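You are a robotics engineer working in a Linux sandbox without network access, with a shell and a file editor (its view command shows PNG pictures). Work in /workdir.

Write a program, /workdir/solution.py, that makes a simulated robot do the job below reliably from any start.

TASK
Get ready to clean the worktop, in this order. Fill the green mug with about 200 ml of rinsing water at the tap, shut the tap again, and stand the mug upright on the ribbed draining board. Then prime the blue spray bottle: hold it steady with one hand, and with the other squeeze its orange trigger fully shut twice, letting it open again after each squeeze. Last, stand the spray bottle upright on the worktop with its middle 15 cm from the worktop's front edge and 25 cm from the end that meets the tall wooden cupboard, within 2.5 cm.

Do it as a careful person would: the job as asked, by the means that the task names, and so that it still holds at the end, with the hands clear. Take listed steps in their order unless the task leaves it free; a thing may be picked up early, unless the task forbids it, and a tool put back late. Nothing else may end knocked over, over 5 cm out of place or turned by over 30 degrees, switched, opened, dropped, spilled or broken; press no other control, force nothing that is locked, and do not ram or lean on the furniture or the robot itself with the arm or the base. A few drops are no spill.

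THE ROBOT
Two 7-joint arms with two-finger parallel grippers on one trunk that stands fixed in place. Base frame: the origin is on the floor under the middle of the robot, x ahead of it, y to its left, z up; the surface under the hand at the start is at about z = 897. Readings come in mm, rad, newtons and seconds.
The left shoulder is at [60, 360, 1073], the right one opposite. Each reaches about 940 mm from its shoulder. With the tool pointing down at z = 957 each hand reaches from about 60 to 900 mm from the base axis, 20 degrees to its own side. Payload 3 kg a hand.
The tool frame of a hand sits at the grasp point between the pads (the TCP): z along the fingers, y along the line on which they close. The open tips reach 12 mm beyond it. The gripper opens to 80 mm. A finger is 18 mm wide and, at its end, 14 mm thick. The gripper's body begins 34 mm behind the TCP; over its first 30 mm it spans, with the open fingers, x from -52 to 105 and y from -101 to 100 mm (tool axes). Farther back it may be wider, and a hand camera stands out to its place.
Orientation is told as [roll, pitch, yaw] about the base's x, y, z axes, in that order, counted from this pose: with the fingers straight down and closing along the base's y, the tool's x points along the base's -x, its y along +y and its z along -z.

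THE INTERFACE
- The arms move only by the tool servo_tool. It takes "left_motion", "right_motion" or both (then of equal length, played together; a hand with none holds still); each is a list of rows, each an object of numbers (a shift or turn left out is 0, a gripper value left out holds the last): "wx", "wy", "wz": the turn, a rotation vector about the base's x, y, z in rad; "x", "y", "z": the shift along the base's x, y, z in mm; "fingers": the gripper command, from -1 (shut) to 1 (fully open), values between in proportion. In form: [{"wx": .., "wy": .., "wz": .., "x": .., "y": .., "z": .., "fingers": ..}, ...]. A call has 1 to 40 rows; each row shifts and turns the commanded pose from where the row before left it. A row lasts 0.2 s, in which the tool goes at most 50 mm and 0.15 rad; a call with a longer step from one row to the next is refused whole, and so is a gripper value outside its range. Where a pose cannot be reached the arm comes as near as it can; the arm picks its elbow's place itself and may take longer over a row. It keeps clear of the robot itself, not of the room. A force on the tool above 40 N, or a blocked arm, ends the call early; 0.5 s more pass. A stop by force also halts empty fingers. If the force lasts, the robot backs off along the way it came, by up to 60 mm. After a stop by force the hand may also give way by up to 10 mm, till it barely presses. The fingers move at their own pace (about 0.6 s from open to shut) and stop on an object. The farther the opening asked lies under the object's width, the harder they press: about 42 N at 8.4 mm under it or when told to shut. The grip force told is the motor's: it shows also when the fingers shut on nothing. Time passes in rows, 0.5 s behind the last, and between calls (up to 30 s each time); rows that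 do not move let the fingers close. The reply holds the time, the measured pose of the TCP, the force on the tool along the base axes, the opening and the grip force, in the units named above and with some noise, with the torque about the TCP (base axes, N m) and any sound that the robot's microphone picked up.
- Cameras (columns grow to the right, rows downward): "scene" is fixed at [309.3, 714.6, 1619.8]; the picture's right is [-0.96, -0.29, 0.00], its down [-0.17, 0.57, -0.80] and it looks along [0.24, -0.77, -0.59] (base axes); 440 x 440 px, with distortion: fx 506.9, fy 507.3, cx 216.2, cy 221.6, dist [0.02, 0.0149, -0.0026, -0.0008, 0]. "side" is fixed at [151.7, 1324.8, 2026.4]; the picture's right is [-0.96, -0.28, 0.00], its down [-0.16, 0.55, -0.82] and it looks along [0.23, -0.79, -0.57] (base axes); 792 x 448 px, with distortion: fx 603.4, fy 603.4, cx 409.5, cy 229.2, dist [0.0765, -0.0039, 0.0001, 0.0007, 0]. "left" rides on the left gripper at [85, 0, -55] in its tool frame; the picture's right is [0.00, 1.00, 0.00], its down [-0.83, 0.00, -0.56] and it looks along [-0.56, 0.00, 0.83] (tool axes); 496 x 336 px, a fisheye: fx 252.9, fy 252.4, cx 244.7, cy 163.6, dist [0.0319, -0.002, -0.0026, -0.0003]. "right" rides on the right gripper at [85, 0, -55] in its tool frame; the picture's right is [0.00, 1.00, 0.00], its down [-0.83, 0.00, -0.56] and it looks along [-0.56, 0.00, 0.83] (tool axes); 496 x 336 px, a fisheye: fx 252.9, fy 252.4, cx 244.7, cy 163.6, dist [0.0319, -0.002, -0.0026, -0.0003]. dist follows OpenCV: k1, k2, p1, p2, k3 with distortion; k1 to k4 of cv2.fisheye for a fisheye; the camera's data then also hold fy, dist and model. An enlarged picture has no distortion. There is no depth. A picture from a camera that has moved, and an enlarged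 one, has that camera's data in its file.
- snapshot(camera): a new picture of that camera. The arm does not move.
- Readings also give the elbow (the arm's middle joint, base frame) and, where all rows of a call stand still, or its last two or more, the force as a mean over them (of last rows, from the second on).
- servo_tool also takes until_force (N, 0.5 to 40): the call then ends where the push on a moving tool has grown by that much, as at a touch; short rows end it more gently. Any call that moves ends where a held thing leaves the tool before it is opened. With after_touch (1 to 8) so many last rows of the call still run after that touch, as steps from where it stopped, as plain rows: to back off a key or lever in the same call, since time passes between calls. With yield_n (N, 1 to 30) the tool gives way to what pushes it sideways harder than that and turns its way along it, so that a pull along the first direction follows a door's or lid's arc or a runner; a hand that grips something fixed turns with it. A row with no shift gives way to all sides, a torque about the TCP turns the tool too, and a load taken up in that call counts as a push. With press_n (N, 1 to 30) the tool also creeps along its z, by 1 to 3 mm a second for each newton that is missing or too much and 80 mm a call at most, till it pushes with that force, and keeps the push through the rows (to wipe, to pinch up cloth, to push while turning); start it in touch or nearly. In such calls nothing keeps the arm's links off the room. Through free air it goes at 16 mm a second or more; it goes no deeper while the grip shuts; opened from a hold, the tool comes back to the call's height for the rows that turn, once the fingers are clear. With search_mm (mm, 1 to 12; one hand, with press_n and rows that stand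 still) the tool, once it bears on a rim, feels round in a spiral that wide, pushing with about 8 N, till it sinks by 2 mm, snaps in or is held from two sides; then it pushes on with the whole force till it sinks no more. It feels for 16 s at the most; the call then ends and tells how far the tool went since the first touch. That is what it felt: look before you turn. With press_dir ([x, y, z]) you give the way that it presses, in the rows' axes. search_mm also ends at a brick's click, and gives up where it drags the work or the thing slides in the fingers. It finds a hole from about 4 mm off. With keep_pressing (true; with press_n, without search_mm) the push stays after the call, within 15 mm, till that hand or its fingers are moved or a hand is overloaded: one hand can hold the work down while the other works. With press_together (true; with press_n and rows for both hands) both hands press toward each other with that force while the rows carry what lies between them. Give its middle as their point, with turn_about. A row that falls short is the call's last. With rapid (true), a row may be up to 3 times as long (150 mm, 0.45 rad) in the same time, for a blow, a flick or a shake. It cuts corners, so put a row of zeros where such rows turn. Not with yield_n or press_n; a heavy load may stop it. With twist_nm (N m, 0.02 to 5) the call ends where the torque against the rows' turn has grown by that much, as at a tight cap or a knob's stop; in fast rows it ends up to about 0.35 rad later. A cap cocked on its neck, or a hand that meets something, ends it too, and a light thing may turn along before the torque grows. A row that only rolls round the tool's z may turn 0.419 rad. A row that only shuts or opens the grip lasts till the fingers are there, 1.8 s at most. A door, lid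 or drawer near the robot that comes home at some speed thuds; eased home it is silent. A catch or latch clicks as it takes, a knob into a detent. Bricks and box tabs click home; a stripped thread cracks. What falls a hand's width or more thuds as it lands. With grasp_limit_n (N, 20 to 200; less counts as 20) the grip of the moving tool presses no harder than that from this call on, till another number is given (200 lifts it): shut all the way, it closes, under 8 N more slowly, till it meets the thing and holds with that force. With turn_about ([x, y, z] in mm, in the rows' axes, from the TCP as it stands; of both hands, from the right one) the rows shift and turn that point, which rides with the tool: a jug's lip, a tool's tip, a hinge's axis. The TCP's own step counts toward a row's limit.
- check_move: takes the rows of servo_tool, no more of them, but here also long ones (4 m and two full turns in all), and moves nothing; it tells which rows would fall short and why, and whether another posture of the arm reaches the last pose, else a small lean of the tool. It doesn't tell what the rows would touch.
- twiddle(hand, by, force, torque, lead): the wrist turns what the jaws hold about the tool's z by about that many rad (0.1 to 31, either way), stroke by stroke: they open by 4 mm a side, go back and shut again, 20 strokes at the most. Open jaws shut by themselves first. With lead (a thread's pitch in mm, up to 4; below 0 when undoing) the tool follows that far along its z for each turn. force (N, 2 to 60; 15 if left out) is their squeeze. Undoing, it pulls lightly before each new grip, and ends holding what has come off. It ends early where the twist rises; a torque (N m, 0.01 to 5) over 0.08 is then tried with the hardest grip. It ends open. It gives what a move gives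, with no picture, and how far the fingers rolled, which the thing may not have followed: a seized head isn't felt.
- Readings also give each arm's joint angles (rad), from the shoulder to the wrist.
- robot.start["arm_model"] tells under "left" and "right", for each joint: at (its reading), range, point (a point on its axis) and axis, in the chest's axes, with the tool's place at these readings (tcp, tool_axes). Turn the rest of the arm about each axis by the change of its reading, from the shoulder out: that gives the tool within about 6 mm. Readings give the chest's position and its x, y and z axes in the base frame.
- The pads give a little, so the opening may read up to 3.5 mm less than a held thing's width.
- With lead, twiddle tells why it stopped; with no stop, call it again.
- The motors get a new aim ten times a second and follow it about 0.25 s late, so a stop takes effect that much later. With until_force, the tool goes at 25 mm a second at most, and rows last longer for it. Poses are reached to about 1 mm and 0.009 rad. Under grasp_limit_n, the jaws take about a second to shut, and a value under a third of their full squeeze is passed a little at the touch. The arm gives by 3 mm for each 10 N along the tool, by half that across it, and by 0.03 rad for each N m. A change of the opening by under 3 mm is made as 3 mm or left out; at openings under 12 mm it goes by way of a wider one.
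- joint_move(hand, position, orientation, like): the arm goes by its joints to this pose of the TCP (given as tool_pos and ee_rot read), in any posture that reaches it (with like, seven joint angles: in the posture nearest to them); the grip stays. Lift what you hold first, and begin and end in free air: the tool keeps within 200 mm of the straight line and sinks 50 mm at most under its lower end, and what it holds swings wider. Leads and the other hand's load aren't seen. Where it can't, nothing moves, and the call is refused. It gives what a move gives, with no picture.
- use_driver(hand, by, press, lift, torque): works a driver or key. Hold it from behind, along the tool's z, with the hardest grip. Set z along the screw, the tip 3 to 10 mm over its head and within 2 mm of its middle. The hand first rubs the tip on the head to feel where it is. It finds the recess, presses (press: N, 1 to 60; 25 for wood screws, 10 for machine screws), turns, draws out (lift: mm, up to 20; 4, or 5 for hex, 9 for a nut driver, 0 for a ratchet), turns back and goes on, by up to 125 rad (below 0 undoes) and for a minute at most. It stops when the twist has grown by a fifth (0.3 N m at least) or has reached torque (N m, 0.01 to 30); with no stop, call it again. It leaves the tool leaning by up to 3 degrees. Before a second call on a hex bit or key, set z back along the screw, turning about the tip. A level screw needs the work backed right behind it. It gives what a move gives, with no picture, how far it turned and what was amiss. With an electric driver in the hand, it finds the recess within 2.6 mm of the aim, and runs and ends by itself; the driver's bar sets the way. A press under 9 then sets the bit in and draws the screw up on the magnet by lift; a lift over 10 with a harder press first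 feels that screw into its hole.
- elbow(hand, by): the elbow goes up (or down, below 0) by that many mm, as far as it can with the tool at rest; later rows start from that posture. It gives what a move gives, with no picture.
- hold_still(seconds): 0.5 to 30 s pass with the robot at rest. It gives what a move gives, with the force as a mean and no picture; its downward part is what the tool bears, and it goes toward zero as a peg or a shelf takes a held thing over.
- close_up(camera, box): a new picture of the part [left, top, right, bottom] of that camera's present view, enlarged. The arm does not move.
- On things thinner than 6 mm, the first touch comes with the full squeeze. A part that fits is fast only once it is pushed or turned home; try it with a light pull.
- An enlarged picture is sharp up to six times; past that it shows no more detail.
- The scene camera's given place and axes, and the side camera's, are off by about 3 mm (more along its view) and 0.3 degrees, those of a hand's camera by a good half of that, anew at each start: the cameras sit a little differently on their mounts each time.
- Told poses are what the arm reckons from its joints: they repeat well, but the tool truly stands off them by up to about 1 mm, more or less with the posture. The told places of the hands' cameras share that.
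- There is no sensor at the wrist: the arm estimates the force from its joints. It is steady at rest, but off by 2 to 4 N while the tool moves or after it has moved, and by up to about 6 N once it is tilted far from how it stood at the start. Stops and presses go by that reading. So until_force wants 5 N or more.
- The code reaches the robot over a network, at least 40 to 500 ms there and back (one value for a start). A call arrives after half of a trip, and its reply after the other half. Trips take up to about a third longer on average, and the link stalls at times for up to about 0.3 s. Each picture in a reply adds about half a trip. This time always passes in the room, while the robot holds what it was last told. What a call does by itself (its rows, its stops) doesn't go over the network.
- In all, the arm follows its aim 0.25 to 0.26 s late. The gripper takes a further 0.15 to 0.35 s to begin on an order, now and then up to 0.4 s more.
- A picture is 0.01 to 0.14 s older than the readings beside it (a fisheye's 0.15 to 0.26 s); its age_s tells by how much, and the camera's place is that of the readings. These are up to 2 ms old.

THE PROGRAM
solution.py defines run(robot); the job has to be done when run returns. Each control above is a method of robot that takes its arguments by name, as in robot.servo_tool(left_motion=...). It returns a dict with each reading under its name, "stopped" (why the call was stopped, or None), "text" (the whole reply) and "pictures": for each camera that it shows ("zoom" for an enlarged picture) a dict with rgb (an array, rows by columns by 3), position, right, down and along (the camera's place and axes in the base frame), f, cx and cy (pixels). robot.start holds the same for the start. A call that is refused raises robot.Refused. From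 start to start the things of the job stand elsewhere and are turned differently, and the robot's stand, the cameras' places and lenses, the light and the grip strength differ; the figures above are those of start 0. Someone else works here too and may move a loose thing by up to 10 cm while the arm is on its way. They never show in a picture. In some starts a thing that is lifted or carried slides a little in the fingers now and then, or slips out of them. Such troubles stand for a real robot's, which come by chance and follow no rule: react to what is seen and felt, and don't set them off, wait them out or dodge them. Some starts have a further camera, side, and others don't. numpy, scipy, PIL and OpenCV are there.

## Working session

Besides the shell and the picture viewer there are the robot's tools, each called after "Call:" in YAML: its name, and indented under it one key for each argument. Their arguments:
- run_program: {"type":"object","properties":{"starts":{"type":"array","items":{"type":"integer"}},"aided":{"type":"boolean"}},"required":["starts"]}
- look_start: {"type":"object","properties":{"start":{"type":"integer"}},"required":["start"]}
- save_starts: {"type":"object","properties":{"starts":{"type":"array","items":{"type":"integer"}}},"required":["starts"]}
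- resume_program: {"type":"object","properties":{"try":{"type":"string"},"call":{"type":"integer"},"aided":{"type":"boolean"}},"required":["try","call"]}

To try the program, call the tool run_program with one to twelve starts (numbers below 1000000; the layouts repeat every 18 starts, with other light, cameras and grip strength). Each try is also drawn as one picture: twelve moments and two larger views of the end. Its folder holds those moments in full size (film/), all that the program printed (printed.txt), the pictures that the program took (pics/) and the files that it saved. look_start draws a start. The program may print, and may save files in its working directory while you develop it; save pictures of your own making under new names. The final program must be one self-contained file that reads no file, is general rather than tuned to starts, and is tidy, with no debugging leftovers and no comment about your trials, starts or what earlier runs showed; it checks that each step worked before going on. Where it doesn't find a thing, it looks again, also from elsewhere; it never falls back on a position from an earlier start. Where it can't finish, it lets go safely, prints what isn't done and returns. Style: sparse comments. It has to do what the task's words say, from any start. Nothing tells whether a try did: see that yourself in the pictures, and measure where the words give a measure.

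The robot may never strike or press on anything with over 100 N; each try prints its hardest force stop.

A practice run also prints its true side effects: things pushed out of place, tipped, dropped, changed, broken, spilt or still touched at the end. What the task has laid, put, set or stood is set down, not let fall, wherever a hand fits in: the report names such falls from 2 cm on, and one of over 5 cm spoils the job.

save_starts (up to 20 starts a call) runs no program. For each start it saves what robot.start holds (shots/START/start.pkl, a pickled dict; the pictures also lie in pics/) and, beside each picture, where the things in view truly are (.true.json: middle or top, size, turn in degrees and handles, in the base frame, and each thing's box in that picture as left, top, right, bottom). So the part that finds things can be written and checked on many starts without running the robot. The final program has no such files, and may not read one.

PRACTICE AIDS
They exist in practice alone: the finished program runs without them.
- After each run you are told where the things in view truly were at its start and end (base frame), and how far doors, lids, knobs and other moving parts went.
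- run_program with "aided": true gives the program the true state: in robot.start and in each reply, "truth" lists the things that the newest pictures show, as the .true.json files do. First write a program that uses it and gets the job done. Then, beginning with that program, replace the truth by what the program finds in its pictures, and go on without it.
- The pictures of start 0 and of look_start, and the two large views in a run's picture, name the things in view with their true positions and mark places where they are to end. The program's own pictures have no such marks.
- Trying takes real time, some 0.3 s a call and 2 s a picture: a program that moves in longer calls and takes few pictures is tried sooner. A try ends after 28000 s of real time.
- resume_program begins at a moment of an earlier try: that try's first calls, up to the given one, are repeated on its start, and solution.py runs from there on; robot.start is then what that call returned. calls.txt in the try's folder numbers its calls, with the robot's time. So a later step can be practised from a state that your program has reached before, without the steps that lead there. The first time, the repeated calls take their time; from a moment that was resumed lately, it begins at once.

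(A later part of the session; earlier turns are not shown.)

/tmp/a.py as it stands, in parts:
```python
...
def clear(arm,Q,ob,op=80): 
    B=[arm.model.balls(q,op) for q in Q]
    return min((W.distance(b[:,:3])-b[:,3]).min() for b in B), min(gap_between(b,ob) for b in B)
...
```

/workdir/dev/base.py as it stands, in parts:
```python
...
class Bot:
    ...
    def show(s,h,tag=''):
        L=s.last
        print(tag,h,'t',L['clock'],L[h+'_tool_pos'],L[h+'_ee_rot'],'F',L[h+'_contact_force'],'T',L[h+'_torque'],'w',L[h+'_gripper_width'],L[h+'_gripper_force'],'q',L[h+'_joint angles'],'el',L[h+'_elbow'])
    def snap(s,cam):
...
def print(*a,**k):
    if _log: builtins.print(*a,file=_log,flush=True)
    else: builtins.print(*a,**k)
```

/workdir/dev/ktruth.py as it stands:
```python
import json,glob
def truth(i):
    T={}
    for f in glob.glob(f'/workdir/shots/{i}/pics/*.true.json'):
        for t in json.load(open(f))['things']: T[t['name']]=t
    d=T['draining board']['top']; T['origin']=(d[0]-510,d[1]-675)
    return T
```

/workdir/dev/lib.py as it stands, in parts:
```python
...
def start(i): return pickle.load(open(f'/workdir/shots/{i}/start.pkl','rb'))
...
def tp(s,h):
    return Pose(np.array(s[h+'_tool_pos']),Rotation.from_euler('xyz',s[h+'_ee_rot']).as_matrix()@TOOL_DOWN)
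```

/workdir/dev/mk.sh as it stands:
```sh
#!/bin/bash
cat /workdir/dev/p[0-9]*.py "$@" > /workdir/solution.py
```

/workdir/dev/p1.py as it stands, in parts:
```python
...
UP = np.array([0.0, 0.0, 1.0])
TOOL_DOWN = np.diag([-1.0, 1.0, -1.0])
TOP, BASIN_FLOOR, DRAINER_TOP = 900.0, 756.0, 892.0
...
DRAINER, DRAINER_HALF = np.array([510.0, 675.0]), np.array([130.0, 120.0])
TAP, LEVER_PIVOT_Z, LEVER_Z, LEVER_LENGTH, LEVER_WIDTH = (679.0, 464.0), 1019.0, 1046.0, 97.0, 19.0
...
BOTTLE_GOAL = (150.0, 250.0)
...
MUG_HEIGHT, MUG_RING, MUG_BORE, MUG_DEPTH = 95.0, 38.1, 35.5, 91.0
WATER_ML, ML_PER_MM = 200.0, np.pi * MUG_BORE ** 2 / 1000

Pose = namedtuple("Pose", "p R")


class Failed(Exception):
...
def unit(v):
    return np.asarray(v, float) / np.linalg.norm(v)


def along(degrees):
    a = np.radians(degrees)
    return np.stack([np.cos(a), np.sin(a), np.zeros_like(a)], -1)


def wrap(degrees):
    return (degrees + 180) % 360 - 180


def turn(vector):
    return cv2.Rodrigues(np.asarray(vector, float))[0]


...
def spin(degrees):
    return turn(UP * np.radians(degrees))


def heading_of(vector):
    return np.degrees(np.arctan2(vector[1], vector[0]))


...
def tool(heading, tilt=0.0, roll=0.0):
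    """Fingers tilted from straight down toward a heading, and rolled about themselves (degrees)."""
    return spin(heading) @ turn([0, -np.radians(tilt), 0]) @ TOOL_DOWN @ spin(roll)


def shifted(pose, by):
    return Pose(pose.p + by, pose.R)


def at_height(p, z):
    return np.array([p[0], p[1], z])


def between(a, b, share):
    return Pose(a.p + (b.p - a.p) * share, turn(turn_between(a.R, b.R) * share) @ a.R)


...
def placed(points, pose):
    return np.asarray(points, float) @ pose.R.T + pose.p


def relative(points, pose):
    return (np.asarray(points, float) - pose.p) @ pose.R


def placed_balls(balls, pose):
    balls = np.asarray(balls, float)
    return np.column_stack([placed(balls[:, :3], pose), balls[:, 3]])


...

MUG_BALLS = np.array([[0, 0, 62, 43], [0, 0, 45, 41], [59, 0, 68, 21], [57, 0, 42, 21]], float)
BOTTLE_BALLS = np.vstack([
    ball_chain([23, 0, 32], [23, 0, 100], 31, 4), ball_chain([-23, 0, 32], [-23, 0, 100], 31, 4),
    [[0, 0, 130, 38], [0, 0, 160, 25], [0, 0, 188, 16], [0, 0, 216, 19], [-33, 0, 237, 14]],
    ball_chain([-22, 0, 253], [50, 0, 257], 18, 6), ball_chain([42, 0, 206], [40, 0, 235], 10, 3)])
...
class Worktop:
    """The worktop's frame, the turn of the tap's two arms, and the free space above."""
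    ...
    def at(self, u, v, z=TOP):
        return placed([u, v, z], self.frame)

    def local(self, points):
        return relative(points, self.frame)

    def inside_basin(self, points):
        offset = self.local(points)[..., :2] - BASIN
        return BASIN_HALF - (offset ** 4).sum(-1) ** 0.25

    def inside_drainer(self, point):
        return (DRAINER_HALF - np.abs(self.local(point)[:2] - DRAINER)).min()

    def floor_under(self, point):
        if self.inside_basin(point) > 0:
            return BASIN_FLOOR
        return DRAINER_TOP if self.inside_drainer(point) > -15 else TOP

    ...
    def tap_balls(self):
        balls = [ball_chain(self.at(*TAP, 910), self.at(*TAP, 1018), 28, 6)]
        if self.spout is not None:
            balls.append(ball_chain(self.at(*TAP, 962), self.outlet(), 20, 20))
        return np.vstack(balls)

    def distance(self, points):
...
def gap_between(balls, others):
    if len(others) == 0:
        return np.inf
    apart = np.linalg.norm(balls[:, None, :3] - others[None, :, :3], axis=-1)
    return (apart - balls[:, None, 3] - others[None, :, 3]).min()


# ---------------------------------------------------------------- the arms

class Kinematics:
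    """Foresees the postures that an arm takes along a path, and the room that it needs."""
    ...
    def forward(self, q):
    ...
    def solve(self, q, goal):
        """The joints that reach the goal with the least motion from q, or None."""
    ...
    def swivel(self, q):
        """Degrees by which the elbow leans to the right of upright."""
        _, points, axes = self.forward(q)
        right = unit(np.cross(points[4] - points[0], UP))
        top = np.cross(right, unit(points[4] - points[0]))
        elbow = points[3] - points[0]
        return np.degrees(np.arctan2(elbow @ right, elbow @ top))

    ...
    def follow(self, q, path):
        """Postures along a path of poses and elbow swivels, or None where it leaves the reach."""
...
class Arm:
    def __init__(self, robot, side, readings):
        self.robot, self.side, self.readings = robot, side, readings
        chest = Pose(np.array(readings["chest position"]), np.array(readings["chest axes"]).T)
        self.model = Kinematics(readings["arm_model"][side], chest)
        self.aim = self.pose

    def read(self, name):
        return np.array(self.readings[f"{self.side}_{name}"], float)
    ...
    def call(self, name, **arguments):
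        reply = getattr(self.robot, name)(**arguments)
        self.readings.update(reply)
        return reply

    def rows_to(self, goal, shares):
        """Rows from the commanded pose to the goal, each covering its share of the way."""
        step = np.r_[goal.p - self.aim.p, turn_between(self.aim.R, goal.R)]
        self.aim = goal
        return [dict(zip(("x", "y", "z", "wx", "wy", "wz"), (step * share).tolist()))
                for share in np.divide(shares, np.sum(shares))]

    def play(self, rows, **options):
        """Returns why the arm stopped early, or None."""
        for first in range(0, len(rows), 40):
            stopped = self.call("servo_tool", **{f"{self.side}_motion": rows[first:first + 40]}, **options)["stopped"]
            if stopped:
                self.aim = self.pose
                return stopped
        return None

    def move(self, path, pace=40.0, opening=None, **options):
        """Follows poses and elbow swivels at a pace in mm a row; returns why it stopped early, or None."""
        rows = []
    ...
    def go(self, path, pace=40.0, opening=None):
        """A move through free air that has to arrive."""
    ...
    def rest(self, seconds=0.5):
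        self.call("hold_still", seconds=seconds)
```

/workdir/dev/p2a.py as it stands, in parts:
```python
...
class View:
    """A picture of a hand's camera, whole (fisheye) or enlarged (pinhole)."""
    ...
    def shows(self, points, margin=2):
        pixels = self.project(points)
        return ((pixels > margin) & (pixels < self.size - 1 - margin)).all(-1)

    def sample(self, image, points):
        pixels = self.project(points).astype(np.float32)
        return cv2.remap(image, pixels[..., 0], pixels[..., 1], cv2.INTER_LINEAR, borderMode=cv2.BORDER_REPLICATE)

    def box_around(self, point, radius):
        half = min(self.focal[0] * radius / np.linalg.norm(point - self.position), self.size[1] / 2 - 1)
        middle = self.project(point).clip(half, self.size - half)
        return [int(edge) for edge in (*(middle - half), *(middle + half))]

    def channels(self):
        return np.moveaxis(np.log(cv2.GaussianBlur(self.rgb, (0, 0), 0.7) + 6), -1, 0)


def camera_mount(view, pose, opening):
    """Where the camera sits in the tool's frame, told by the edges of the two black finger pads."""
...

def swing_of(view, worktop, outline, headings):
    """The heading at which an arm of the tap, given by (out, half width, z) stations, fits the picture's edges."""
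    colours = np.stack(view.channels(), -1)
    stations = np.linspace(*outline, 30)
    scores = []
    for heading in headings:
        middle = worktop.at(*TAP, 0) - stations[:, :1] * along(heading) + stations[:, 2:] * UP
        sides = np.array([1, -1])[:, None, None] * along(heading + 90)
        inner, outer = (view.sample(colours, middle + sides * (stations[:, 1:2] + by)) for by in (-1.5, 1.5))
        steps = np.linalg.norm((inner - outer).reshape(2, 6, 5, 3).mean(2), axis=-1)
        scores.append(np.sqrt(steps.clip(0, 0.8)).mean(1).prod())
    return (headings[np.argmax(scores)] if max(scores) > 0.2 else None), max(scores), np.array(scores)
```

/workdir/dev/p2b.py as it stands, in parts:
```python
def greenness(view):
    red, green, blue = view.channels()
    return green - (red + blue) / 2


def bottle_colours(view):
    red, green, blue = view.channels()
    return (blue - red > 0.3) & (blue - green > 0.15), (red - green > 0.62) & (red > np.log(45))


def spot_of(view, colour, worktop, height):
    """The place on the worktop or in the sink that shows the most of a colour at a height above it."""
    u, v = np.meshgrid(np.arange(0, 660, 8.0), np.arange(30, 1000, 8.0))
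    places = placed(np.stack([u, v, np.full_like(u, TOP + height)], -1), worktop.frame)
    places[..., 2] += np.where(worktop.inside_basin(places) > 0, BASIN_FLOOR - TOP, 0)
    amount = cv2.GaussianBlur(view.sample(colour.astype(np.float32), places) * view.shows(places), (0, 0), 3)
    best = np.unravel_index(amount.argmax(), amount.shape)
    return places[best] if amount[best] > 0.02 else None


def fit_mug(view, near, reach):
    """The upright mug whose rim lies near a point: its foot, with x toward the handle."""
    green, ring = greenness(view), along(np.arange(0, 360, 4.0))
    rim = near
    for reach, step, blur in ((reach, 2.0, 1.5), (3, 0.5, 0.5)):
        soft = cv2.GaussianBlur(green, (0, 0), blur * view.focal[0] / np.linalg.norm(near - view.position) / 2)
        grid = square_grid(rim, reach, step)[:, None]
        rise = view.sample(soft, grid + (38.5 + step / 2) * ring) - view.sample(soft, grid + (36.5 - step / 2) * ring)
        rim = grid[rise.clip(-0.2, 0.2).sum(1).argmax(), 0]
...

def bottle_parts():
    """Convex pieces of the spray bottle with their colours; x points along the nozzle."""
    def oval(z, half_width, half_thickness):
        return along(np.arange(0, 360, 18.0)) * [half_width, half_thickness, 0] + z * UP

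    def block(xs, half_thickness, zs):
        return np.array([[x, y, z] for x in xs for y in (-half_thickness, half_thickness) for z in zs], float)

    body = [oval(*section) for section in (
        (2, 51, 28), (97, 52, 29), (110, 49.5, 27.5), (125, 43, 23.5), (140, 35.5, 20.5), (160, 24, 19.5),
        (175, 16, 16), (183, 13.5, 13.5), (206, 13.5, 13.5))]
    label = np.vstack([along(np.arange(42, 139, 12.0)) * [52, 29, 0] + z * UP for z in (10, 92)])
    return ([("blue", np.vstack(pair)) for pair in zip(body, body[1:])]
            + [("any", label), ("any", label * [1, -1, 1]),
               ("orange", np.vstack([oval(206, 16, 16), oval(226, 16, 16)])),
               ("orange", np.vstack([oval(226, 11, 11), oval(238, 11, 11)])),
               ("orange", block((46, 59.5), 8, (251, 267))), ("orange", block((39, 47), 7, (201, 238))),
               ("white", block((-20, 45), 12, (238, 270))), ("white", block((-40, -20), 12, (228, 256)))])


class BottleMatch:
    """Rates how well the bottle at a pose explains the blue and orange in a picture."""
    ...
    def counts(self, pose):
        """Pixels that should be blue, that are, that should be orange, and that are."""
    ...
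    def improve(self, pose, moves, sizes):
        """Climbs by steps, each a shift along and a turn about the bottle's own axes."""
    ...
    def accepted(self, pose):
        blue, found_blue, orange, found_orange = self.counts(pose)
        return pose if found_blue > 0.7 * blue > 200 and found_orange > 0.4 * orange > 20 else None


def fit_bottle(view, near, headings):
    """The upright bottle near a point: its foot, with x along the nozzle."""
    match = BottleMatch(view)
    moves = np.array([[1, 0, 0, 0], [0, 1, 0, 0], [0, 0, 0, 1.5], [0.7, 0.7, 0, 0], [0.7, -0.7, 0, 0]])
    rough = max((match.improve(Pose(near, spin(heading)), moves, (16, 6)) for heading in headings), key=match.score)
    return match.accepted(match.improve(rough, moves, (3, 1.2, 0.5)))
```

View /workdir/view/a.png

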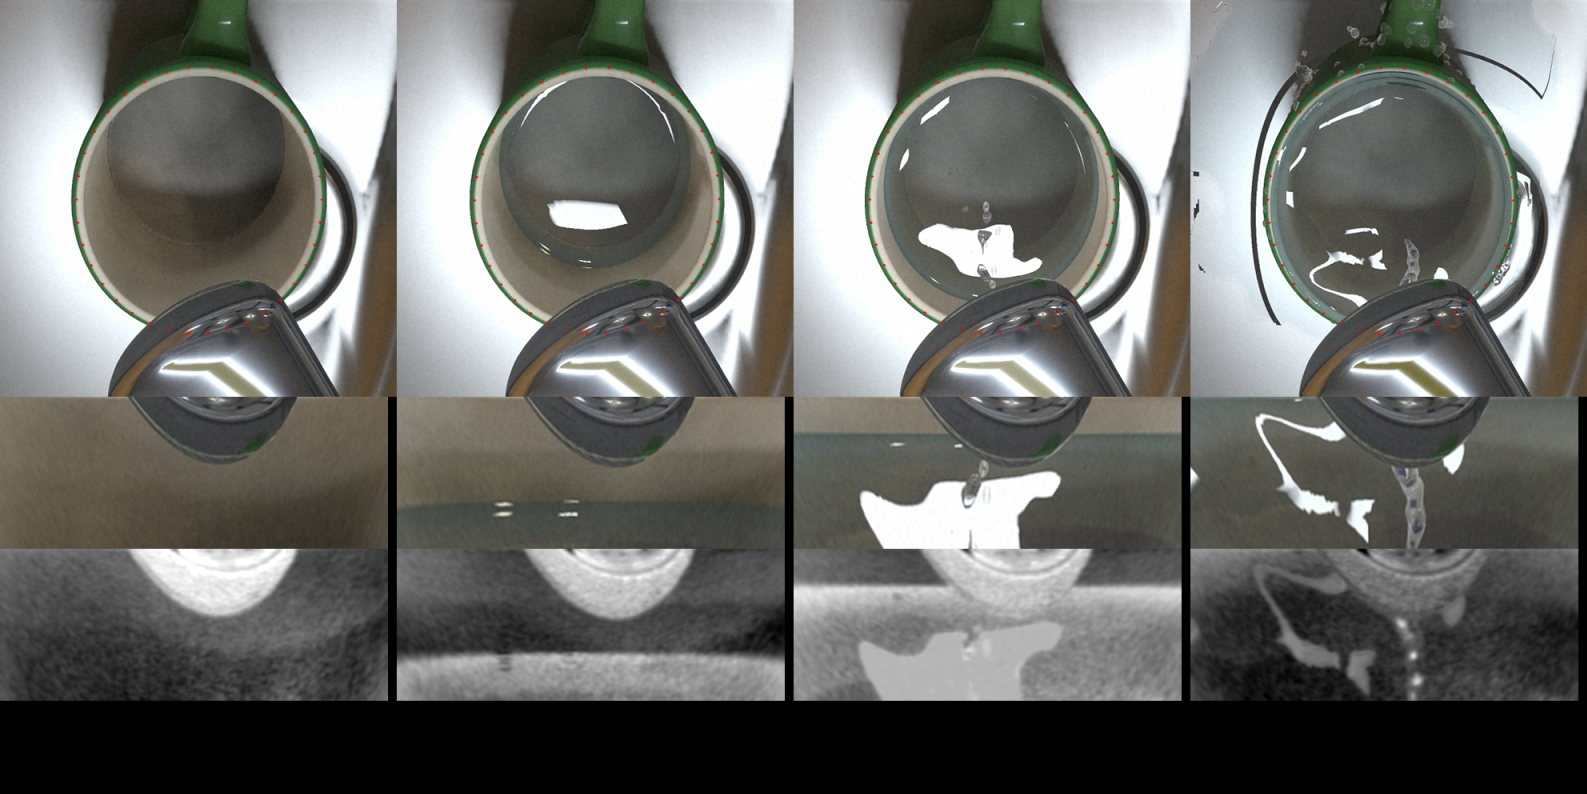

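```bash
cd /workdir; python - <<'EOF'
s=open('dev/p1.py').read()
i=s.index('# ---------------------------------------------------------------- the arms')
arms=s[i:]; open('dev/p1.py','w').write(s[:i].rstrip()+'\n')
arms=arms.replace('''        self.aim = self.pose

    def read(''','''        self.aim = self.first_pose = self.pose
        self.first_view = View(readings["pictures"][side])
        self.mount = camera_mount(self.first_view, self.pose, self.opening)
        self.first_view.position = placed(self.mount, self.pose)
        self.settled = True

    def read(''')
arms=arms.replace('''        self.readings.update(reply)
        return reply
''','''        self.readings.update(reply)
        self.settled = name not in ("servo_tool", "joint_move")
        return reply

    def look(self, point=None, radius=None):
        """This hand's whole view, or the part around a point enlarged."""
        if not self.settled:
            self.rest()
        if point is None:
            view = View(self.call("snapshot", camera=self.side)["pictures"][self.side])
        else:
            box = self.first_view.box_around(placed(relative(point, self.pose), self.first_pose), radius)
            view = View(self.call("close_up", camera=self.side, box=box)["pictures"]["zoom"])
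        view.position = placed(self.mount, self.pose)
        return view

    def facing(self, point, heading, slant, distance):
        """The pose from which the camera sees a point, clear of the fingers, at a slant from straight down."""
        R = tool(heading, slant - 26)
        return Pose(point - distance * tool(heading, slant)[:, 2] - R @ self.mount, R)
''')
arms+='''
    def touch_down(self, depth):
        if not self.move([shifted(self.aim, -depth * UP)], 1.5, until_force=7):
            raise Failed(f"the {self.side} hand found nothing to set its load on")
'''
open('dev/p3.py','w').write('\n\n'+arms)

s=open('dev/p2a.py').read()
i=s.index('def swing_of')
s=s[:i]+'''def swing_of(views, worktop, outline, headings):
    """The heading at which an arm of the tap, given by two (out, half width, z) stations, fits the pictures' edges."""
    stations, scores = np.linspace(*outline, 30), np.ones(len(headings))
    for view in views:
        colours = np.stack(view.channels(), -1)
        for i, heading in enumerate(headings):
            middle = worktop.at(*TAP, 0) - stations[:, :1] * along(heading) + stations[:, 2:] * UP
            sides = np.array([1, -1])[:, None, None] * along(heading + 90)
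            inner, outer = (view.sample(colours, middle + sides * (stations[:, 1:2] + by)) for by in (-1.5, 1.5))
            steps = np.linalg.norm((inner - outer).reshape(2, 6, 5, 3).mean(2), axis=-1)
            scores[i] *= np.sqrt(steps.clip(0, 0.8)).mean(1).prod() ** (1 / len(views))
    return headings[scores.argmax()] if scores.max() > 0.25 else None
'''
open('dev/p2a.py','w').write(s)

s=open('dev/p2b.py').read()
a=s.index('def spot_of'); b=s.index('def fit_mug')
s=s[:a]+'''def spot_of(view, colour, worktop, height, floors):
    """The place on one of the floors that shows the most of a colour at a height above it."""
    u, v = np.meshgrid(np.arange(0, 660, 8.0), np.arange(30, 1000, 8.0))
    spots = []
    for floor in floors:
        places = placed(np.stack([u, v, np.full_like(u, floor + height)], -1), worktop.frame)
        there = ((worktop.inside_basin(places) > 0) == (floor == BASIN_FLOOR)) & view.shows(places)
        if floor == BASIN_FLOOR:
            share = (view.position[2] - TOP) / (view.position[2] - floor - height)
            there &= worktop.inside_basin(view.position + share * (places - view.position)) > 0
        amount = cv2.GaussianBlur(view.sample(colour.astype(np.float32), places) * there, (0, 0), 3)
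        spots.append((amount.max(), places.reshape(-1, 3)[amount.argmax()]))
    amount, place = max(spots, key=lambda spot: spot[0])
    return at_height(place, worktop.floor_under(place)) if amount > 0.02 else None


'''+s[b:]
a=s.index('def bottle_parts')
s=s[:a]+'''def water_in(view, mug):
    """Millilitres in the mug, from the line on its far wall below which the glaze looks bluer."""
    red, _, blue = view.channels()
    rim, depths = mug.p + MUG_HEIGHT * UP, np.arange(3, MUG_DEPTH, 0.25)
    far_wall = rim + MUG_BORE * along(heading_of(rim - view.position) + np.arange(-48, 48, 0.5))
    tint = view.sample(blue - red, far_wall - depths[:, None, None] * UP)
    tint = cv2.blur(tint, (12, 8))[:, 6::12]
    steps = np.median(tint[12:] - tint[:-12], axis=1)
    if steps.max() < 0.05:
        return 0.0
    return (MUG_DEPTH - depths[steps.argmax() + 6]) * ML_PER_MM


'''+s[a:]
open('dev/p2b.py','w').write(s)
EOF
cat > dev/p4.py <<'EOF'


# ---------------------------------------------------------------- grasps

def pinch_path(foot, heading):
    """Poses that lead the fingers to a mug's wall: standing off, just over the rim, and on it."""
    ahead, right = along(heading), along(heading - 90)
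    pinch = Pose(foot + 36.5 * right + (MUG_HEIGHT - 14) * UP, tool(heading, 28))
    return [shifted(pinch, 105 * UP - 70 * ahead + 35 * right), shifted(pinch, 42 * UP - 8 * ahead), pinch]


def hold_path(foot, heading):
    """Poses that lead the fingers to the bottle's body from a narrow side: standing off, and on it."""
    hold = Pose(foot - 24 * along(heading) + HOLD_HEIGHT * UP, tool(heading, 66))
    return [shifted(hold, 45 * UP - 120 * along(heading)), hold]


def squeeze_path(bottle, heading):
    """Poses that lead the fingers around trigger and collar from the side, with the camera on top."""
    ahead = along(heading)
    around = Pose(placed([15.5, 0, 209], bottle) - 3 * ahead, tool(heading, 80, -180))
    return [Pose(around.p - 130 * ahead + 110 * UP, tool(heading, 30, -90)), shifted(around, -85 * ahead), around]


def lever_pose(worktop, degrees):
    """The hand on the tap's lever when that is lifted by so many degrees."""
    pivot, R = worktop.at(*TAP, LEVER_PIVOT_Z), tool(worktop.lever, 52)
    shut = worktop.at(*TAP, LEVER_Z) - 85 * along(worktop.lever) - 3 * R[:, 2]
    lift = turn(along(worktop.lever + 90) * np.radians(degrees))
    return Pose(pivot + lift @ (shut - pivot), lift @ R)


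# ---------------------------------------------------------------- the job

class Job:
    def __init__(self, robot):
        readings = dict(robot.start)
        self.left, self.right = Arm(robot, "left", readings), Arm(robot, "right", readings)
        self.worktop = self.mug = self.bottle = None
        self.water = 0.0
        self.squeezes = 0

    # planning

    def obstacles(self, arm, without=None):
        balls = [(self.left if arm is self.right else self.right).balls(), self.worktop.tap_balls()]
        for shape, pose in ((MUG_BALLS, self.mug), (BOTTLE_BALLS, self.bottle)):
            if pose is not None and pose is not without:
                balls.append(placed_balls(shape, pose))
        return np.vstack(balls)

    def cost(self, arm, postures, obstacles, opening, load=None):
        """How awkward the postures are: infinite where they touch something."""
        if postures is None:
            return np.inf
        gaps = []
        for q in postures:
            balls = arm.model.balls(q, opening)
            gap = min((self.worktop.distance(balls[:, :3]) - balls[:, 3]).min(), gap_between(balls, obstacles))
            if load is not None:
                gap = min(gap, gap_between(placed_balls(load, arm.model.forward(q)[0]), obstacles))
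            if gap < min([3.0] + gaps[:1]) - 1 and gaps:
                return np.inf
            gaps.append(gap)
        room = min(arm.model.room(q).min() for q in postures)
        stretch = min(q[3] for q in postures)
        return np.mean(np.clip(1 - np.array(gaps) / 40, 0, 1) ** 2) * 4 + 8 * max(0.3 - room, 0) + 4 * max(0.9 - stretch, 0)

    @staticmethod
    def routes(start, goal):
        """Ways to a pose, each with a price: straight or over a high point, and with the elbow set."""
        high = max(start.p[2], goal.p[2], 1130) + 70
        over = [Pose(at_height(start.p, high), start.R), Pose(at_height(goal.p, high), goal.R)]
        upright = Pose(at_height((start.p + goal.p) / 2, high), tool(0, 15))
        ways = [(0, [goal]), (0.3, over + [goal]), (0.6, [over[0], upright, over[1], goal])]
        return [(price + extra, first + way + last) for price, way in ways
                for extra, first, last in ((0, [], []), (0.5, [0], []), (0.9, [], [-30]), (0.9, [], [30]))]

    def approach(self, arm, options, target=None, opening=80.0):
        """Picks the best of the options, moves along its free path and returns it; its close path is then open."""
        everything, others = self.obstacles(arm), self.obstacles(arm, target)
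        tries = sorted(((option.price + price, route + option.free[1:], option) for option in options
                        for price, route in self.routes(arm.aim, option.free[0])), key=lambda entry: entry[0])
        lowest, best = np.inf, None
        for price, route, option in tries:
            if price + 0.7 >= lowest:
                break
            postures = arm.model.follow(arm.joints, route)
            cost = price + self.cost(arm, postures, everything, opening)
            for path, load in ((option.close, None), (option.loaded, option.load)):
                if path and cost < lowest:
                    postures = arm.model.follow(postures[-1], path)
                    cost += self.cost(arm, postures, others, opening, load)
            if cost < lowest:
                lowest, best = cost, (route, option)
        if best is None:
            raise Failed(f"the {arm.side} arm has no clear way")
        arm.go(best[0], opening=opening)
        return best[1]

    def travel(self, arm, *poses):
        """Goes to the first of the poses that the arm reaches with ease."""
        self.approach(arm, [Option(0.4 * i, [pose]) for i, pose in enumerate(poses)])

    def search(self, arm, viewpoints, find, name):
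        for viewpoint in viewpoints:
            try:
                self.travel(arm, viewpoint)
            except Failed:
                continue
            found = find(arm.look())
            if found is not None:
                return found
        raise Failed(f"the {name} is not to be seen standing upright")

    # looking

    def survey(self):
        left, right = self.left, self.right
        left.go([Pose(np.array([400, left.aim.p[1] + 30, 1290]), tool(-10)), LEFT_REST])
        self.worktop = find_worktop(right.first_view)
        for x, tilt in ((390, -5), (450, 5), (360, 10), (420, -15)):
            y = right.aim.p[1] if self.worktop is None else self.worktop.at(140, 260)[1]
            right.go([Pose(np.array([x, y, 1320]), tool(0, tilt))])
            seen = find_worktop(right.look())
            if seen is not None:
                self.worktop = seen
                return
        if self.worktop is None:
            raise Failed("the worktop's edges are not to be seen")

    def find_tap(self):
        worktop, arm, views = self.worktop, self.right, []
        middle = worktop.at(600, 430, 1015)
        for heading, slant in ((45, 38), (15, 30), (30, 50), (0, 45)):
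            self.travel(arm, arm.facing(middle, worktop.yaw + heading, slant, 300))
            views.append(arm.look(middle, 150))
            if len(views) > 1:
                worktop.spout = swing_of(views, worktop, SPOUT_OUTLINE, worktop.yaw + np.arange(-10, 80, 0.5))
                worktop.lever = swing_of(views, worktop, LEVER_OUTLINE, worktop.yaw + np.arange(-40, 50, 0.5))
                if worktop.spout is not None and worktop.lever is not None:
                    break
        else:
            raise Failed("the tap's spout and lever are not to be made out")
        if worktop.inside_basin(worktop.outlet()) < 85:
            raise Failed("there is no room for the mug under the spout")

    def mug_near(self, foot, reach):
        rim = foot + MUG_HEIGHT * UP
        view = self.right.look(rim, reach + 55)
        mug = fit_mug(view, rim, reach)
        if mug is not None:
            self.mug_sight = view, mug
            return Pose(at_height(mug.p, self.worktop.floor_under(mug.p)), mug.R)

    def find_mug(self):
        worktop, arm = self.worktop, self.right

        def find(view):
            foot = spot_of(view, greenness(view) > 0.2, worktop, 70, (TOP, BASIN_FLOOR))
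            return None if foot is None else self.mug_near(foot, 80)

        expected, self.mug = self.mug, None
        if expected is not None:
            rim = expected.p + MUG_HEIGHT * UP
            front = worktop.local(rim)[0] < 300
            views = ((0, 8), (-45, 15), (45, 15)) if front else ((10, 37), (30, 37), (30, 48), (45, 55))
            self.travel(arm, *(arm.facing(rim, worktop.yaw + heading, slant, 330) for heading, slant in views))
            self.mug = self.mug_near(expected.p, 15)
        if self.mug is None:
            viewpoints = [Pose(worktop.at(u, v, z), tool(worktop.yaw + heading, tilt)) for u, v, z, heading, tilt in (
                (140, 260, 1320, 0, -5), (400, 260, 1150, 0, -5), (330, 520, 1280, 35, 0), (220, 430, 1330, -20, -20),
                (200, 200, 1250, 30, -10), (470, 200, 1130, 50, 0))]
            self.mug = self.search(arm, viewpoints, find, "mug")

    def find_bottle(self):
        worktop, arm = self.worktop, self.left

        def find(view):
            foot = spot_of(view, bottle_colours(view)[0], worktop, 100, (TOP,))
            if foot is None:
                return None
            self.bottle = Pose(foot, spin(0))
            middle = foot + 135 * UP
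            self.travel(arm, *(arm.facing(middle, worktop.yaw + h, 45, 400) for h in (-50, -70, -30, -110, -10, -130)))
            self.bottle = fit_bottle(arm.look(middle, 185), foot, range(0, 360, 45))
            return self.bottle

        viewpoints = [LEFT_REST] + [Pose(np.array([x, y, 1310.0]), tool(heading, 10))
                                    for x, y, heading in ((400, 80, -80), (330, 330, 20), (380, 520, -70))]
        self.bottle = self.search(arm, viewpoints, find, "spray bottle")

    # the mug

    def ways_to_tap(self):
        worktop = self.worktop
        foot = at_height(worktop.outlet(), BASIN_FLOOR)
        return [(abs(by) / 30, foot, worktop.spout + 3 + by) for by in (0, -15, 15)]

    def ways_to_drainer(self):
        return [(inward / 25 + abs(heading - 40) / 60, self.worktop.at(*DRAINER - inward * np.array([1, 0.9]), DRAINER_TOP),
                 self.worktop.yaw + heading) for inward in (0, 20, 40, 55, 70) for heading in (40, 25, 55)]

    def mug_path(self, start, start_heading, goal, goal_heading):
        """The hand's poses that carry the mug, low and round the spout, to just above its goal."""
        worktop, high = self.worktop, TOP + 25
        outlet = worktop.outlet()
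        shaft = outlet + 100 * along(worktop.spout - 142)
        round_spout = [outlet + 145 * along(worktop.spout + by) for by in (165, 125, 90)]

        def way_up(foot):
            if foot[2] == BASIN_FLOOR:
                return [foot + 15 * UP, at_height(shaft, BASIN_FLOOR + 15), at_height(shaft, high)]
            return [foot + 15 * UP, at_height(foot, high)]

        def behind_spout(foot):
            return foot[2] != BASIN_FLOOR and (foot - outlet) @ along(worktop.spout + 125) > 0 and worktop.local(foot)[1] > 400

        up, down = way_up(start), way_up(goal)[::-1]
        if start[2] == goal[2] == BASIN_FLOOR:
            up, down = up[:1], down[-1:]
        across = []
        if behind_spout(start) != behind_spout(goal):
            far = start if behind_spout(start) else goal
            across = round_spout if worktop.local(far)[0] > 330 else round_spout[:1]
            across = [at_height(p, high) for p in (across if far is goal else across[::-1])]
        return ([pinch_path(p, start_heading)[-1] for p in up]
                + [pinch_path(p, goal_heading)[-1] for p in across + down])

    def carry_mug(self, ways):
        arm, mug = self.right, self.mug
        options = []
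        for heading in self.worktop.spout + 3 + np.arange(-135, 181, 15):
            from_handle = abs(wrap(heading - 90 - heading_of(mug.R[:, 0])))
            if from_handle < 50:
                continue
            path = pinch_path(mug.p, heading)
            load = np.column_stack([relative(placed(MUG_BALLS[:, :3], mug), path[-1]), MUG_BALLS[:, 3]])
            for price, goal, goal_heading in ways:
                price += abs(heading - goal_heading) / 60 + max(75 - from_handle, 0) / 25
                options.append(Option(price, path[:1], path[1:], self.mug_path(mug.p, heading, goal, goal_heading),
                                      load, (heading, goal, goal_heading)))
        heading, goal, goal_heading = self.approach(arm, options, mug, PINCH_OPENING).choice

        seen = self.mug_near(mug.p, 15)
        if seen is None or np.linalg.norm(seen.p - mug.p) > 10:
            raise Failed("the mug has been moved")
        path = pinch_path(seen.p, heading)
        arm.go(path[1:2], 25)
        arm.feel_way(path[2])
        if not 2.0 < arm.grip(0) < 12:
            raise Failed("the fingers missed the mug's wall")
        arm.go(self.mug_path(seen.p, heading, goal, goal_heading), 16)
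        if arm.opening < 2.0:
            raise Failed("the mug slipped out of the fingers")
        arm.touch_down(27)
        self.mug = Pose(goal, spin(goal_heading - heading) @ mug.R)
        arm.grip(PINCH_OPENING)
        arm.go(pinch_path(goal, goal_heading)[1::-1], 20)

    def bring_mug(self, ways, arrived):
        for _ in range(6):
            self.find_mug()
            if arrived(self.mug.p):
                return
            try:
                self.carry_mug(ways)
            except Failed as trouble:
                print("Trying the mug again:", trouble)
                self.let_go(self.right)
        raise Failed("the mug could not be brought to its place")

    def under_spout(self, foot):
        return foot[2] == BASIN_FLOOR and np.linalg.norm((foot - self.worktop.outlet())[:2]) < 14

    def on_drainer(self, foot):
        return self.worktop.inside_drainer(foot) > 42

    def run_tap(self, seconds):
        """Lifts the lever for so many seconds and presses it shut again."""
        worktop, arm = self.worktop, self.right
        grip = lever_pose(worktop, 0)
        off = shifted(grip, -55 * grip.R[:, 2])
        self.approach(arm, [Option(0, [off], [grip, lever_pose(worktop, LEVER_LIFT)])], opening=50.0)
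        arm.feel_way(grip)
        if abs(arm.grip(0) - LEVER_WIDTH) > 5:
            raise Failed("the fingers missed the tap's lever")
        rows = []
        if seconds:
            rows = arm.rows_to(lever_pose(worktop, LEVER_LIFT), [1, 1]) + [{}] * round(seconds / 0.2)
        if arm.play(rows + arm.rows_to(lever_pose(worktop, -3), [1, 1]) + [{}] * 3):
            arm.move([lever_pose(worktop, -3)], 4)
        arm.move([lever_pose(worktop, -1)], 4)
        arm.grip(50)
        arm.go([off], 15)

    def measure_water(self):
        self.water = water_in(*self.mug_sight)
        return self.water

    def fill_mug(self):
        flow, before, seconds = 28.0, None, 0.0
        for _ in range(7):
            self.bring_mug(self.ways_to_tap(), self.under_spout)
            water = self.measure_water()
            if before is not None and water > before + 25:
                flow = (water - before) / seconds
            if water > WATER_ML - 12:
                return
            seconds = float(np.clip(min(WATER_ML - water, 120) / flow, 0.4, 6))
            before = water
            try:
                self.run_tap(seconds - 0.4 + 1e-3)
            except Failed as trouble:
                print("Trying the tap again:", trouble)
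                self.let_go(self.right)
                self.find_tap()
        raise Failed("the mug did not fill")

    def check_tap_shut(self):
        for _ in range(3):
            before = self.water
            self.right.rest(6)
            self.find_mug()
            if self.measure_water() < before + 3:
                return
            self.run_tap(0)
            self.find_mug()
            self.measure_water()
        raise Failed("the tap is still running")

    # the bottle

    def take_bottle(self, goal, goal_heading):
        arm = self.left
        self.find_bottle()
        bottle, nozzle = self.bottle, heading_of(self.bottle.R[:, 0])
        options = []
        for price, heading in ((0, nozzle), (3, nozzle + 180)):
            path = hold_path(bottle.p, heading)
            options.append(Option(price, [shifted(path[0], 90 * UP), path[0]], path[1:],
                                  self.bottle_path(path[1], goal, goal_heading), None, heading))
        heading = self.approach(arm, options, bottle).choice
        seen = fit_bottle(arm.look(bottle.p + 130 * UP, 150), bottle.p, [nozzle])
        if seen is None or np.linalg.norm(seen.p - bottle.p) > 14:
            raise Failed("the spray bottle has been moved")
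        sideways = along(heading + 90)
        self.bottle = shifted(bottle, sideways * (sideways @ (seen.p - bottle.p)) / 2)
        off, hold = hold_path(self.bottle.p, heading)
        arm.go([between(off, hold, 0.45)], 25)
        arm.feel_way(hold)
        self.close_on_bottle()

    def close_on_bottle(self):
        if not 48 < self.left.grip(0) < 64:
            raise Failed("the fingers missed the spray bottle")

    def holds_bottle(self):
        return 30 < self.left.opening < 66 and self.left.read("gripper_force") > 10

    @staticmethod
    def bottle_path(hold, goal, heading):
        return [shifted(hold, 14 * UP), shifted(hold_path(goal, heading)[1], 14 * UP)]

    def bring_bottle(self, goal, heading):
        """Ends with the bottle standing at the goal in the left hand's grip."""
        arm = self.left
        for _ in range(5):
            try:
                if not self.holds_bottle():
                    self.take_bottle(goal, heading)
                hold, placed_hold = arm.aim, hold_path(goal, heading)[1]
                arm.go(self.bottle_path(hold, goal, heading), 16)
                if not self.holds_bottle():
                    raise Failed("the spray bottle slipped out of the fingers")
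                arm.touch_down(26)
                self.bottle = Pose(goal, placed_hold.R @ hold.R.T @ self.bottle.R)
                arm.grip(80)
                arm.go([placed_hold], 6)
                self.close_on_bottle()
                return
            except Failed as trouble:
                print("Trying the spray bottle again:", trouble)
                self.let_go(arm)
        raise Failed("the spray bottle could not be brought to its place")

    def squeeze_twice(self):
        arm, bottle = self.right, self.bottle
        heading = heading_of(self.left.aim.R[:, 2]) + 90
        path = squeeze_path(bottle, heading)
        self.approach(arm, [Option(0, path[:2], path[2:])], bottle)
        match = BottleMatch(arm.look(bottle.p + 215 * UP, 75), above=135)
        seen = match.accepted(match.improve(bottle, np.array([[1, 0, 0, 0], [0, 0, 1, 0]]), (6, 2, 0.7)))
        if seen is None or np.linalg.norm(seen.p - bottle.p) > 14:
            raise Failed("the spray bottle does not stand as it should in the hand")
        around = squeeze_path(seen, heading)[-1]
        arm.feel_way(around)
        squeezed = shifted(around, -5.5 * bottle.R[:, 0])
        while self.squeezes < 2:
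            arm.grip(67)
            rows = arm.rows_to(squeezed, [1] * 4)
            for row, opening in zip(rows, (62, 57, 52, 40)):
                row["fingers"] = opening / 40 - 1
            arm.play(rows)
            width = arm.grip(0)
            arm.rest()
            arm.move([around], 3, opening=80)
            arm.rest(1)
            self.squeezes += 1
        arm.go(path[1::-1], 25)

    def prime_bottle(self):
        worktop = self.worktop
        u, v, _ = worktop.local([460, 30, TOP])
        self.bring_bottle(worktop.at(np.clip(u, 90, 215), v), -100)
        self.squeeze_twice()
        self.travel(self.right, Pose(worktop.at(60, 200, 1360), tool(worktop.yaw)))

    def place_bottle(self):
        goal = self.worktop.at(*BOTTLE_GOAL)
        for _ in range(3):
            self.bring_bottle(goal, self.worktop.yaw - 90)
            self.let_go(self.left)
            self.find_bottle()
            if np.linalg.norm(self.bottle.p - goal) < 12:
                return
        raise Failed("the spray bottle stands off its place")

    def let_go(self, arm):
        """Sets down whatever the hand holds, opens it and backs it off."""
        if arm.read("gripper_force") > 10 and arm.opening > 2:
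            arm.move([shifted(arm.aim, -200 * UP)], 2, until_force=7)
        if arm is self.left:
            arm.grip(80)
            way = [45 * UP - 120 * unit(at_height(arm.aim.R[:, 2], 0))]
        else:
            arm.grip(max(arm.opening + 15, PINCH_OPENING))
            way = [-45 * arm.aim.R[:, 2]]
        arm.move([shifted(arm.aim, by) for by in way], 15)

    def run(self):
        self.survey()
        self.find_mug()
        self.bring_bottle(self.worktop.at(150, 880), -70)
        self.find_tap()
        self.fill_mug()
        self.check_tap_shut()
        self.bring_mug(self.ways_to_drainer(), self.on_drainer)
        self.measure_water()
        self.travel(self.right, Pose(self.worktop.at(130, 300, 1300), tool(0, 10)))
        self.prime_bottle()
        self.place_bottle()


def run(robot):
    job = Job(robot)
    try:
        job.run()
        print(f"Done: {job.water:.0f} ml")
    except Failed as trouble:
        print("Not done:", trouble)
EOF
python - <<'EOF'
s=open('/workdir/dev/p1.py').read()
s=s.replace('''Pose = namedtuple("Pose", "p R")
''','''PINCH_OPENING, HOLD_HEIGHT, LEVER_LIFT = 36.0, 100.0, 8.0
SPOUT_OUTLINE = ([100, 19, 970], [228, 17, 988])
LEVER_OUTLINE = ([40, 9.5, 1045], [93, 9.5, 1046])

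Pose = namedtuple("Pose", "p R")
Option = namedtuple("Option", "price free close loaded load choice", defaults=((), (), None, None))
''')
s=s.replace('''MUG_BALLS = np''','''LEFT_REST = Pose(np.array([330.0, 380.0, 1290.0]), tool(-50, 15))
MUG_BALLS = np''',1)
open('/workdir/dev/p1.py','w').write(s)
s=open('/workdir/dev/p3.py').read()
s+='''
    def feel_way(self, goal):
        """The last, slow stretch onto a thing, which must meet nothing."""
        if self.move([goal], 4.5, until_force=9):
            raise Failed(f"the {self.side} hand met something on its way in")
'''
open('/workdir/dev/p3.py','w').write(s)
EOF
cat > dev/h.py <<'EOF'


# ---- dev harness
import json as _json, time as _time
_log = open("log.txt", "w"); _TR = {}; _N = [0]
np.set_printoptions(precision=1, suppress=True, linewidth=200)
def _w(*a): print(*a, file=_log, flush=True)
def _f(x):
    if isinstance(x, Pose): return f"P({x.p} h{heading_of(x.R[:,0]):.0f})"
    if isinstance(x, (float, np.floating)): return f"{x:.1f}"
    if isinstance(x, Option): return f"opt({x.price:.1f},{x.choice})"
    return str(x)[:90]
def _truth():
    o = []
    if "mug" in _TR:
        m = _TR["mug"]; o.append(f"mug {np.array(m['centre']) - 19 * along(m['yaw'])} h{m['yaw']:.0f} t{m['tilt']}")
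    if "spray bottle" in _TR:
        m = _TR["spray bottle"]; o.append(f"bot {np.array(m['centre']) + 3.5 * along(m['yaw'])} h{wrap(m['yaw'] + 180):.0f} t{m['tilt']}")
    for n, k in (("tap lever", "lev"), ("tap temperature dome", "dome"), ("spray bottle trigger", "trig")):
        if n in _TR: o.append(f"{k} {_TR[n]['now']}")
    return " ".join(o)
_call = Arm.call
def _c(self, name, **a):
    r = _call(self, name, **a); _N[0] += 1
    _TR.clear()
    for t in r.get("truth") or []: _TR[t["name"]] = t
    if name in ("servo_tool", "joint_move"):
        e = self.pose.p - self.aim.p
        _w(f"   #{_N[0]} t{r['clock']:.0f} {self.side[0]} {name[:5]} n{len(a.get(self.side + '_motion', []))} p{self.pose.p} e{np.linalg.norm(e):.1f} w{self.opening} g{self.read('gripper_force')} F{self.read('contact_force')} q{self.joints} {r['stopped'] or ''}")
        if "sound" in r["text"].lower() or "hear" in r["text"].lower(): _w("      TEXT", r["text"][-200:])
    elif name == "hold_still": _w(f"   #{_N[0]} rest w{self.opening} F{self.read('contact_force')}")
    else: _w(f"   #{_N[0]} {name} {self.side[0]} TRUTH {_truth()}")
    return r
Arm.call = _c
def _wrap(holder, name, method):
    fn = holder[name] if isinstance(holder, dict) else getattr(holder, name)
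    def g(*a, **k):
        t = _time.process_time()
        if method and name not in ("approach", "mug_near", "measure_water"): _w(name, *[_f(x) for x in a[1:] if not callable(x) and not isinstance(x, (list, Arm))])
        try: r = fn(*a, **k)
        except Failed as e:
            _w(f"! {name}: {e}"); raise
        if r is not None or not method: _w(f"  {name} -> {_f(r)}" + (f" cpu{_time.process_time() - t:.1f}" if name == "approach" else ""))
        return r
    holder.__setitem__(name, g) if isinstance(holder, dict) else setattr(holder, name, g)
for _n in "survey find_tap find_mug find_bottle carry_mug run_tap check_tap_shut take_bottle bring_bottle squeeze_twice place_bottle let_go approach".split(): _wrap(Job, _n, True)
for _n in "fit_mug fit_bottle water_in swing_of spot_of camera_mount".split(): _wrap(globals(), _n, False)
_fw = find_worktop
def find_worktop(v):
    w = _fw(v); _w("  worktop", w and (w.frame.p, round(w.yaw, 2))); return w
_acc = BottleMatch.accepted
def _a(self, pose):
    _w("  match", _f(pose), self.counts(pose)); return _acc(self, pose)
BottleMatch.accepted = _a
EOF
dev/mk.sh dev/h.py; python -c "
import sys; sys.path.insert(0,'dev')
from lib import *; print('ok')"; wc -l solution.py
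```

```text
ok
1199 solution.py
```

```bash
cd /workdir; cat > dev/fake.py <<'EOF'
import sys; sys.path.insert(0,'/workdir/dev')
import lib; from lib import *
G=lib.__dict__
class Fake:
    def __init__(s,i,seed=None,verbose=False):
        s.start=start(i); T=truth(i); s.W=Worktop(*T['origin'],0); s.W.spout,s.W.lever=36.9,5.0; s.verbose=verbose
        m=T['mug']; s.mug=Pose(at_height(np.array(m['centre'])-19*along(m['yaw']),900),spin(m['yaw']))
        s.bottle=Pose(at_height(np.array(T['spray bottle']['centre'])+[0,3.5,0],900),spin(-90))
        if seed:
            r=np.random.default_rng(seed*100+i)
            while True:
                mu=Pose(s.mug.p+r.uniform(0,100)*along(r.uniform(0,360)),spin(r.uniform(0,360)))
                bo=Pose(s.bottle.p+r.uniform(0,100)*along(r.uniform(0,360)),spin(-90+r.uniform(-25,25)))
                if 45<s.W.local(mu.p)[0]<285 and 40<s.W.local(bo.p)[0]<290 and gap_between(placed_balls(MUG_BALLS,mu),placed_balls(BOTTLE_BALLS,bo))>10: break
            s.mug,s.bottle=mu,bo
        ch=Pose(np.array(s.start['chest position']),np.array(s.start['chest axes']).T)
        s.K={h:Kinematics(s.start['arm_model'][h],ch) for h in('left','right')}
        s.q={h:np.array(s.start[h+'_joint angles']) for h in s.K}; s.aim={h:tp(s.start,h) for h in s.K}
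        s.w={h:80. for h in s.K}; s.g={h:0 for h in s.K}; s.held={}; s.water=0; s.t=0; s.worst={}; s.stage=''; s.n=0; s.trace=[]
    def reply(s,stopped=None):
        o={'stopped':stopped,'clock':s.t,'text':''}; s.n+=1
        for h in s.K:
            p=s.K[h].forward(s.q[h])[0]
            o.update({h+'_tool_pos':p.p,h+'_ee_rot':Rotation.from_matrix(p.R@TOOL_DOWN).as_euler('xyz'),h+'_joint angles':s.q[h],h+'_gripper_width':s.w[h],h+'_gripper_force':s.g[h],h+'_contact_force':[0,0,12 if s.aim[h].p[2]<1046 else 0]})
        return o
    def note(s,h):
        B=s.K[h].balls(s.q[h],s.w[h]); o='left' if h=='right' else 'right'; q=s.q[h]
        d={'furn':(s.W.distance(B[:,:3])-B[:,3]).min(),'tap':gap_between(B,s.W.tap_balls()),'arm':gap_between(B,s.K[o].balls(s.q[o],s.w[o])),'room':100*s.K[h].room(q).min(),'q4':100*q[3],'x':np.min([b[0]-b[3] for b in B if abs(b[1])<200 and b[2]<1500]+[999])}
        if h=='right' and 'sq' not in s.stage: d['bot']=gap_between(B,placed_balls(BOTTLE_BALLS,s.bottle))
        if h=='left': d['mug']=gap_between(B,placed_balls(MUG_BALLS,s.mug))
        if s.held.get(h,[0])[0]=='mug': d['load']=gap_between(placed_balls(MUG_BALLS,s.mug),s.W.tap_balls())
        for k,v in d.items():
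            if v<s.worst.get(k,(1e9,))[0]: s.worst[k]=(v,h[0]+':'+s.stage)
    def hold_still(s,seconds): s.t+=seconds; return s.reply()
    def joint_move(s,hand,position,orientation,like): s.q[hand]=np.array(like); s.t+=2; s.note(hand); return s.reply()
    def servo_tool(s,left_motion=None,right_motion=None,until_force=None,**k):
        h='left' if left_motion else 'right'; rows=left_motion or right_motion; assert len(rows)<=40; s.t+=0.5
        for r in rows:
            d=np.array([r.get(a,0) for a in 'xyz']); w=np.array([r.get('w'+a,0) for a in 'xyz']); assert np.linalg.norm(d)<=50 and np.linalg.norm(w)<=0.15
            s.aim[h]=a=Pose(s.aim[h].p+d,turn(w)@s.aim[h].R); s.t+=0.2
            q=s.K[h].solve(s.q[h],a)
            if q is not None and s.K[h].room(q).min()>0: s.q[h]=q
            if 'fingers' in r:
                want=(r['fingers']+1)*40; width,name=0,None
                if h=='left' and np.linalg.norm(a.p-s.bottle.p-100*UP)<40: width,name=55,'bottle'
                if h=='right':
                    if np.linalg.norm(a.p-s.mug.p-81*UP)<45: width,name=6,'mug'
                    elif np.linalg.norm(a.p-lever_pose(s.W,0).p)<25: width=19
                    elif np.linalg.norm(a.p-s.bottle.p-209*UP)<30: width=50
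                s.w[h]=max(want,width); s.g[h]=42 if want<width-3 else 0; s.held.pop(h,None)
                if name and want<width: o=getattr(s,name); s.held[h]=(name,relative(o.p,a),a.R.T@o.R)
            if h=='right' and s.w[h]==19 and a.p[2]>lever_pose(s.W,4).p[2]: s.water+=26*0.2
            s.note(h)
            if h in s.held:
                n,p,R=s.held[h]; o=Pose(placed(p,a),a.R@R); setattr(s,n,o)
                if until_force and o.p[2]<=s.W.floor_under(o.p):
                    setattr(s,n,Pose(at_height(o.p,s.W.floor_under(o.p)),o.R)); return s.reply('touch')
        if s.verbose: print('   ',s.stage,h[0],s.aim[h].p,s.q[h],round(s.K[h].swivel(s.q[h])))
        return s.reply()
def dry(i,seed=None,verbose=False):
    F=Fake(i,seed,verbose)
    class V: pass
    Arm.look=lambda self,*a: V()
    G['find_worktop']=lambda v: Worktop(*F.W.frame.p[:2],0)
    G['swing_of']=lambda v,w,o,h: 36.9 if o is SPOUT_OUTLINE else 5.0
    G['greenness']=lambda v: np.zeros(1); G['bottle_colours']=lambda v:(0,0)
    G['spot_of']=lambda v,c,w,h,fl: (F.mug if len(fl)>1 else F.bottle).p
    G['fit_mug']=lambda v,n,r: F.mug; G['fit_bottle']=lambda *a,**k: F.bottle; G['water_in']=lambda *a: F.water
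    class BM:
        def __init__(s,*a,**k): pass
        def improve(s,*a): return F.bottle
        def accepted(s,p): return p
    G['BottleMatch']=BM; G['trigger_travel']=lambda *a: 0 if F.w['right']>60 else 20
    J=Job(F); notes=[]
    for n in "find_tap find_mug find_bottle carry_mug run_tap take_bottle bring_bottle squeeze_twice place_bottle let_go".split():
        def mk(n,fn):
            def g(*a,**k):
                old=F.stage; F.stage=n[:2]+n.split('_')[1][:3]
                try: return fn(*a,**k)
                finally: F.stage=old
            return g
        setattr(J,n,mk(n,getattr(J,n)))
    ap=J.approach
    def ap2(*a,**k):
        o=ap(*a,**k)
        if o.choice is not None and F.stage=='camug': notes.append((round(o.choice[0]),round(o.choice[2])))
        return o
    J.approach=ap2
    t=time.time()
    try: J.run(); res='ok'
    except Failed as e: res=f'FAIL {e}'
    print(i,seed,res,f't{F.t:.0f} n{F.n} cpu{time.time()-t:.0f}',notes,F.W.local(F.mug.p)[:2].round(),' '.join(f'{k}{v:.0f}({st})' for k,(v,st) in F.worst.items()),flush=True)
    return F
if __name__=='__main__':
    seed=int(sys.argv[1])
    for i in sys.argv[2:]:
        dry(int(i.rstrip('v')),seed,i.endswith('v'))
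EOF
export OMP_NUM_THREADS=1 OPENBLAS_NUM_THREADS=1; timeout 500 python dev/fake.py 0 0 1 14 2>&1 | tail -30
```

```text
0 0 FAIL the right arm has no clear way t34 n15 cpu1 [] [138. 330.] furn19(l:brbot) tap296(l:tabot) arm196(l:) room10(l:brbot) q4180(l:) x251(l:) mug200(l:tabot) bot217(r:)
1 0 FAIL the right arm has no clear way t29 n14 cpu0 [] [122. 264.] furn19(l:brbot) tap295(r:) arm334(l:fibot) room21(l:brbot) q4165(l:) x232(r:) mug294(l:tabot) bot256(r:)
14 0 FAIL the right arm has no clear way t28 n14 cpu0 [] [ 93. 321.] furn19(l:brbot) tap383(l:tabot) arm377(l:fibot) room38(l:brbot) q4155(l:) x281(r:) mug290(l:tabot) bot291(r:fimug)
```

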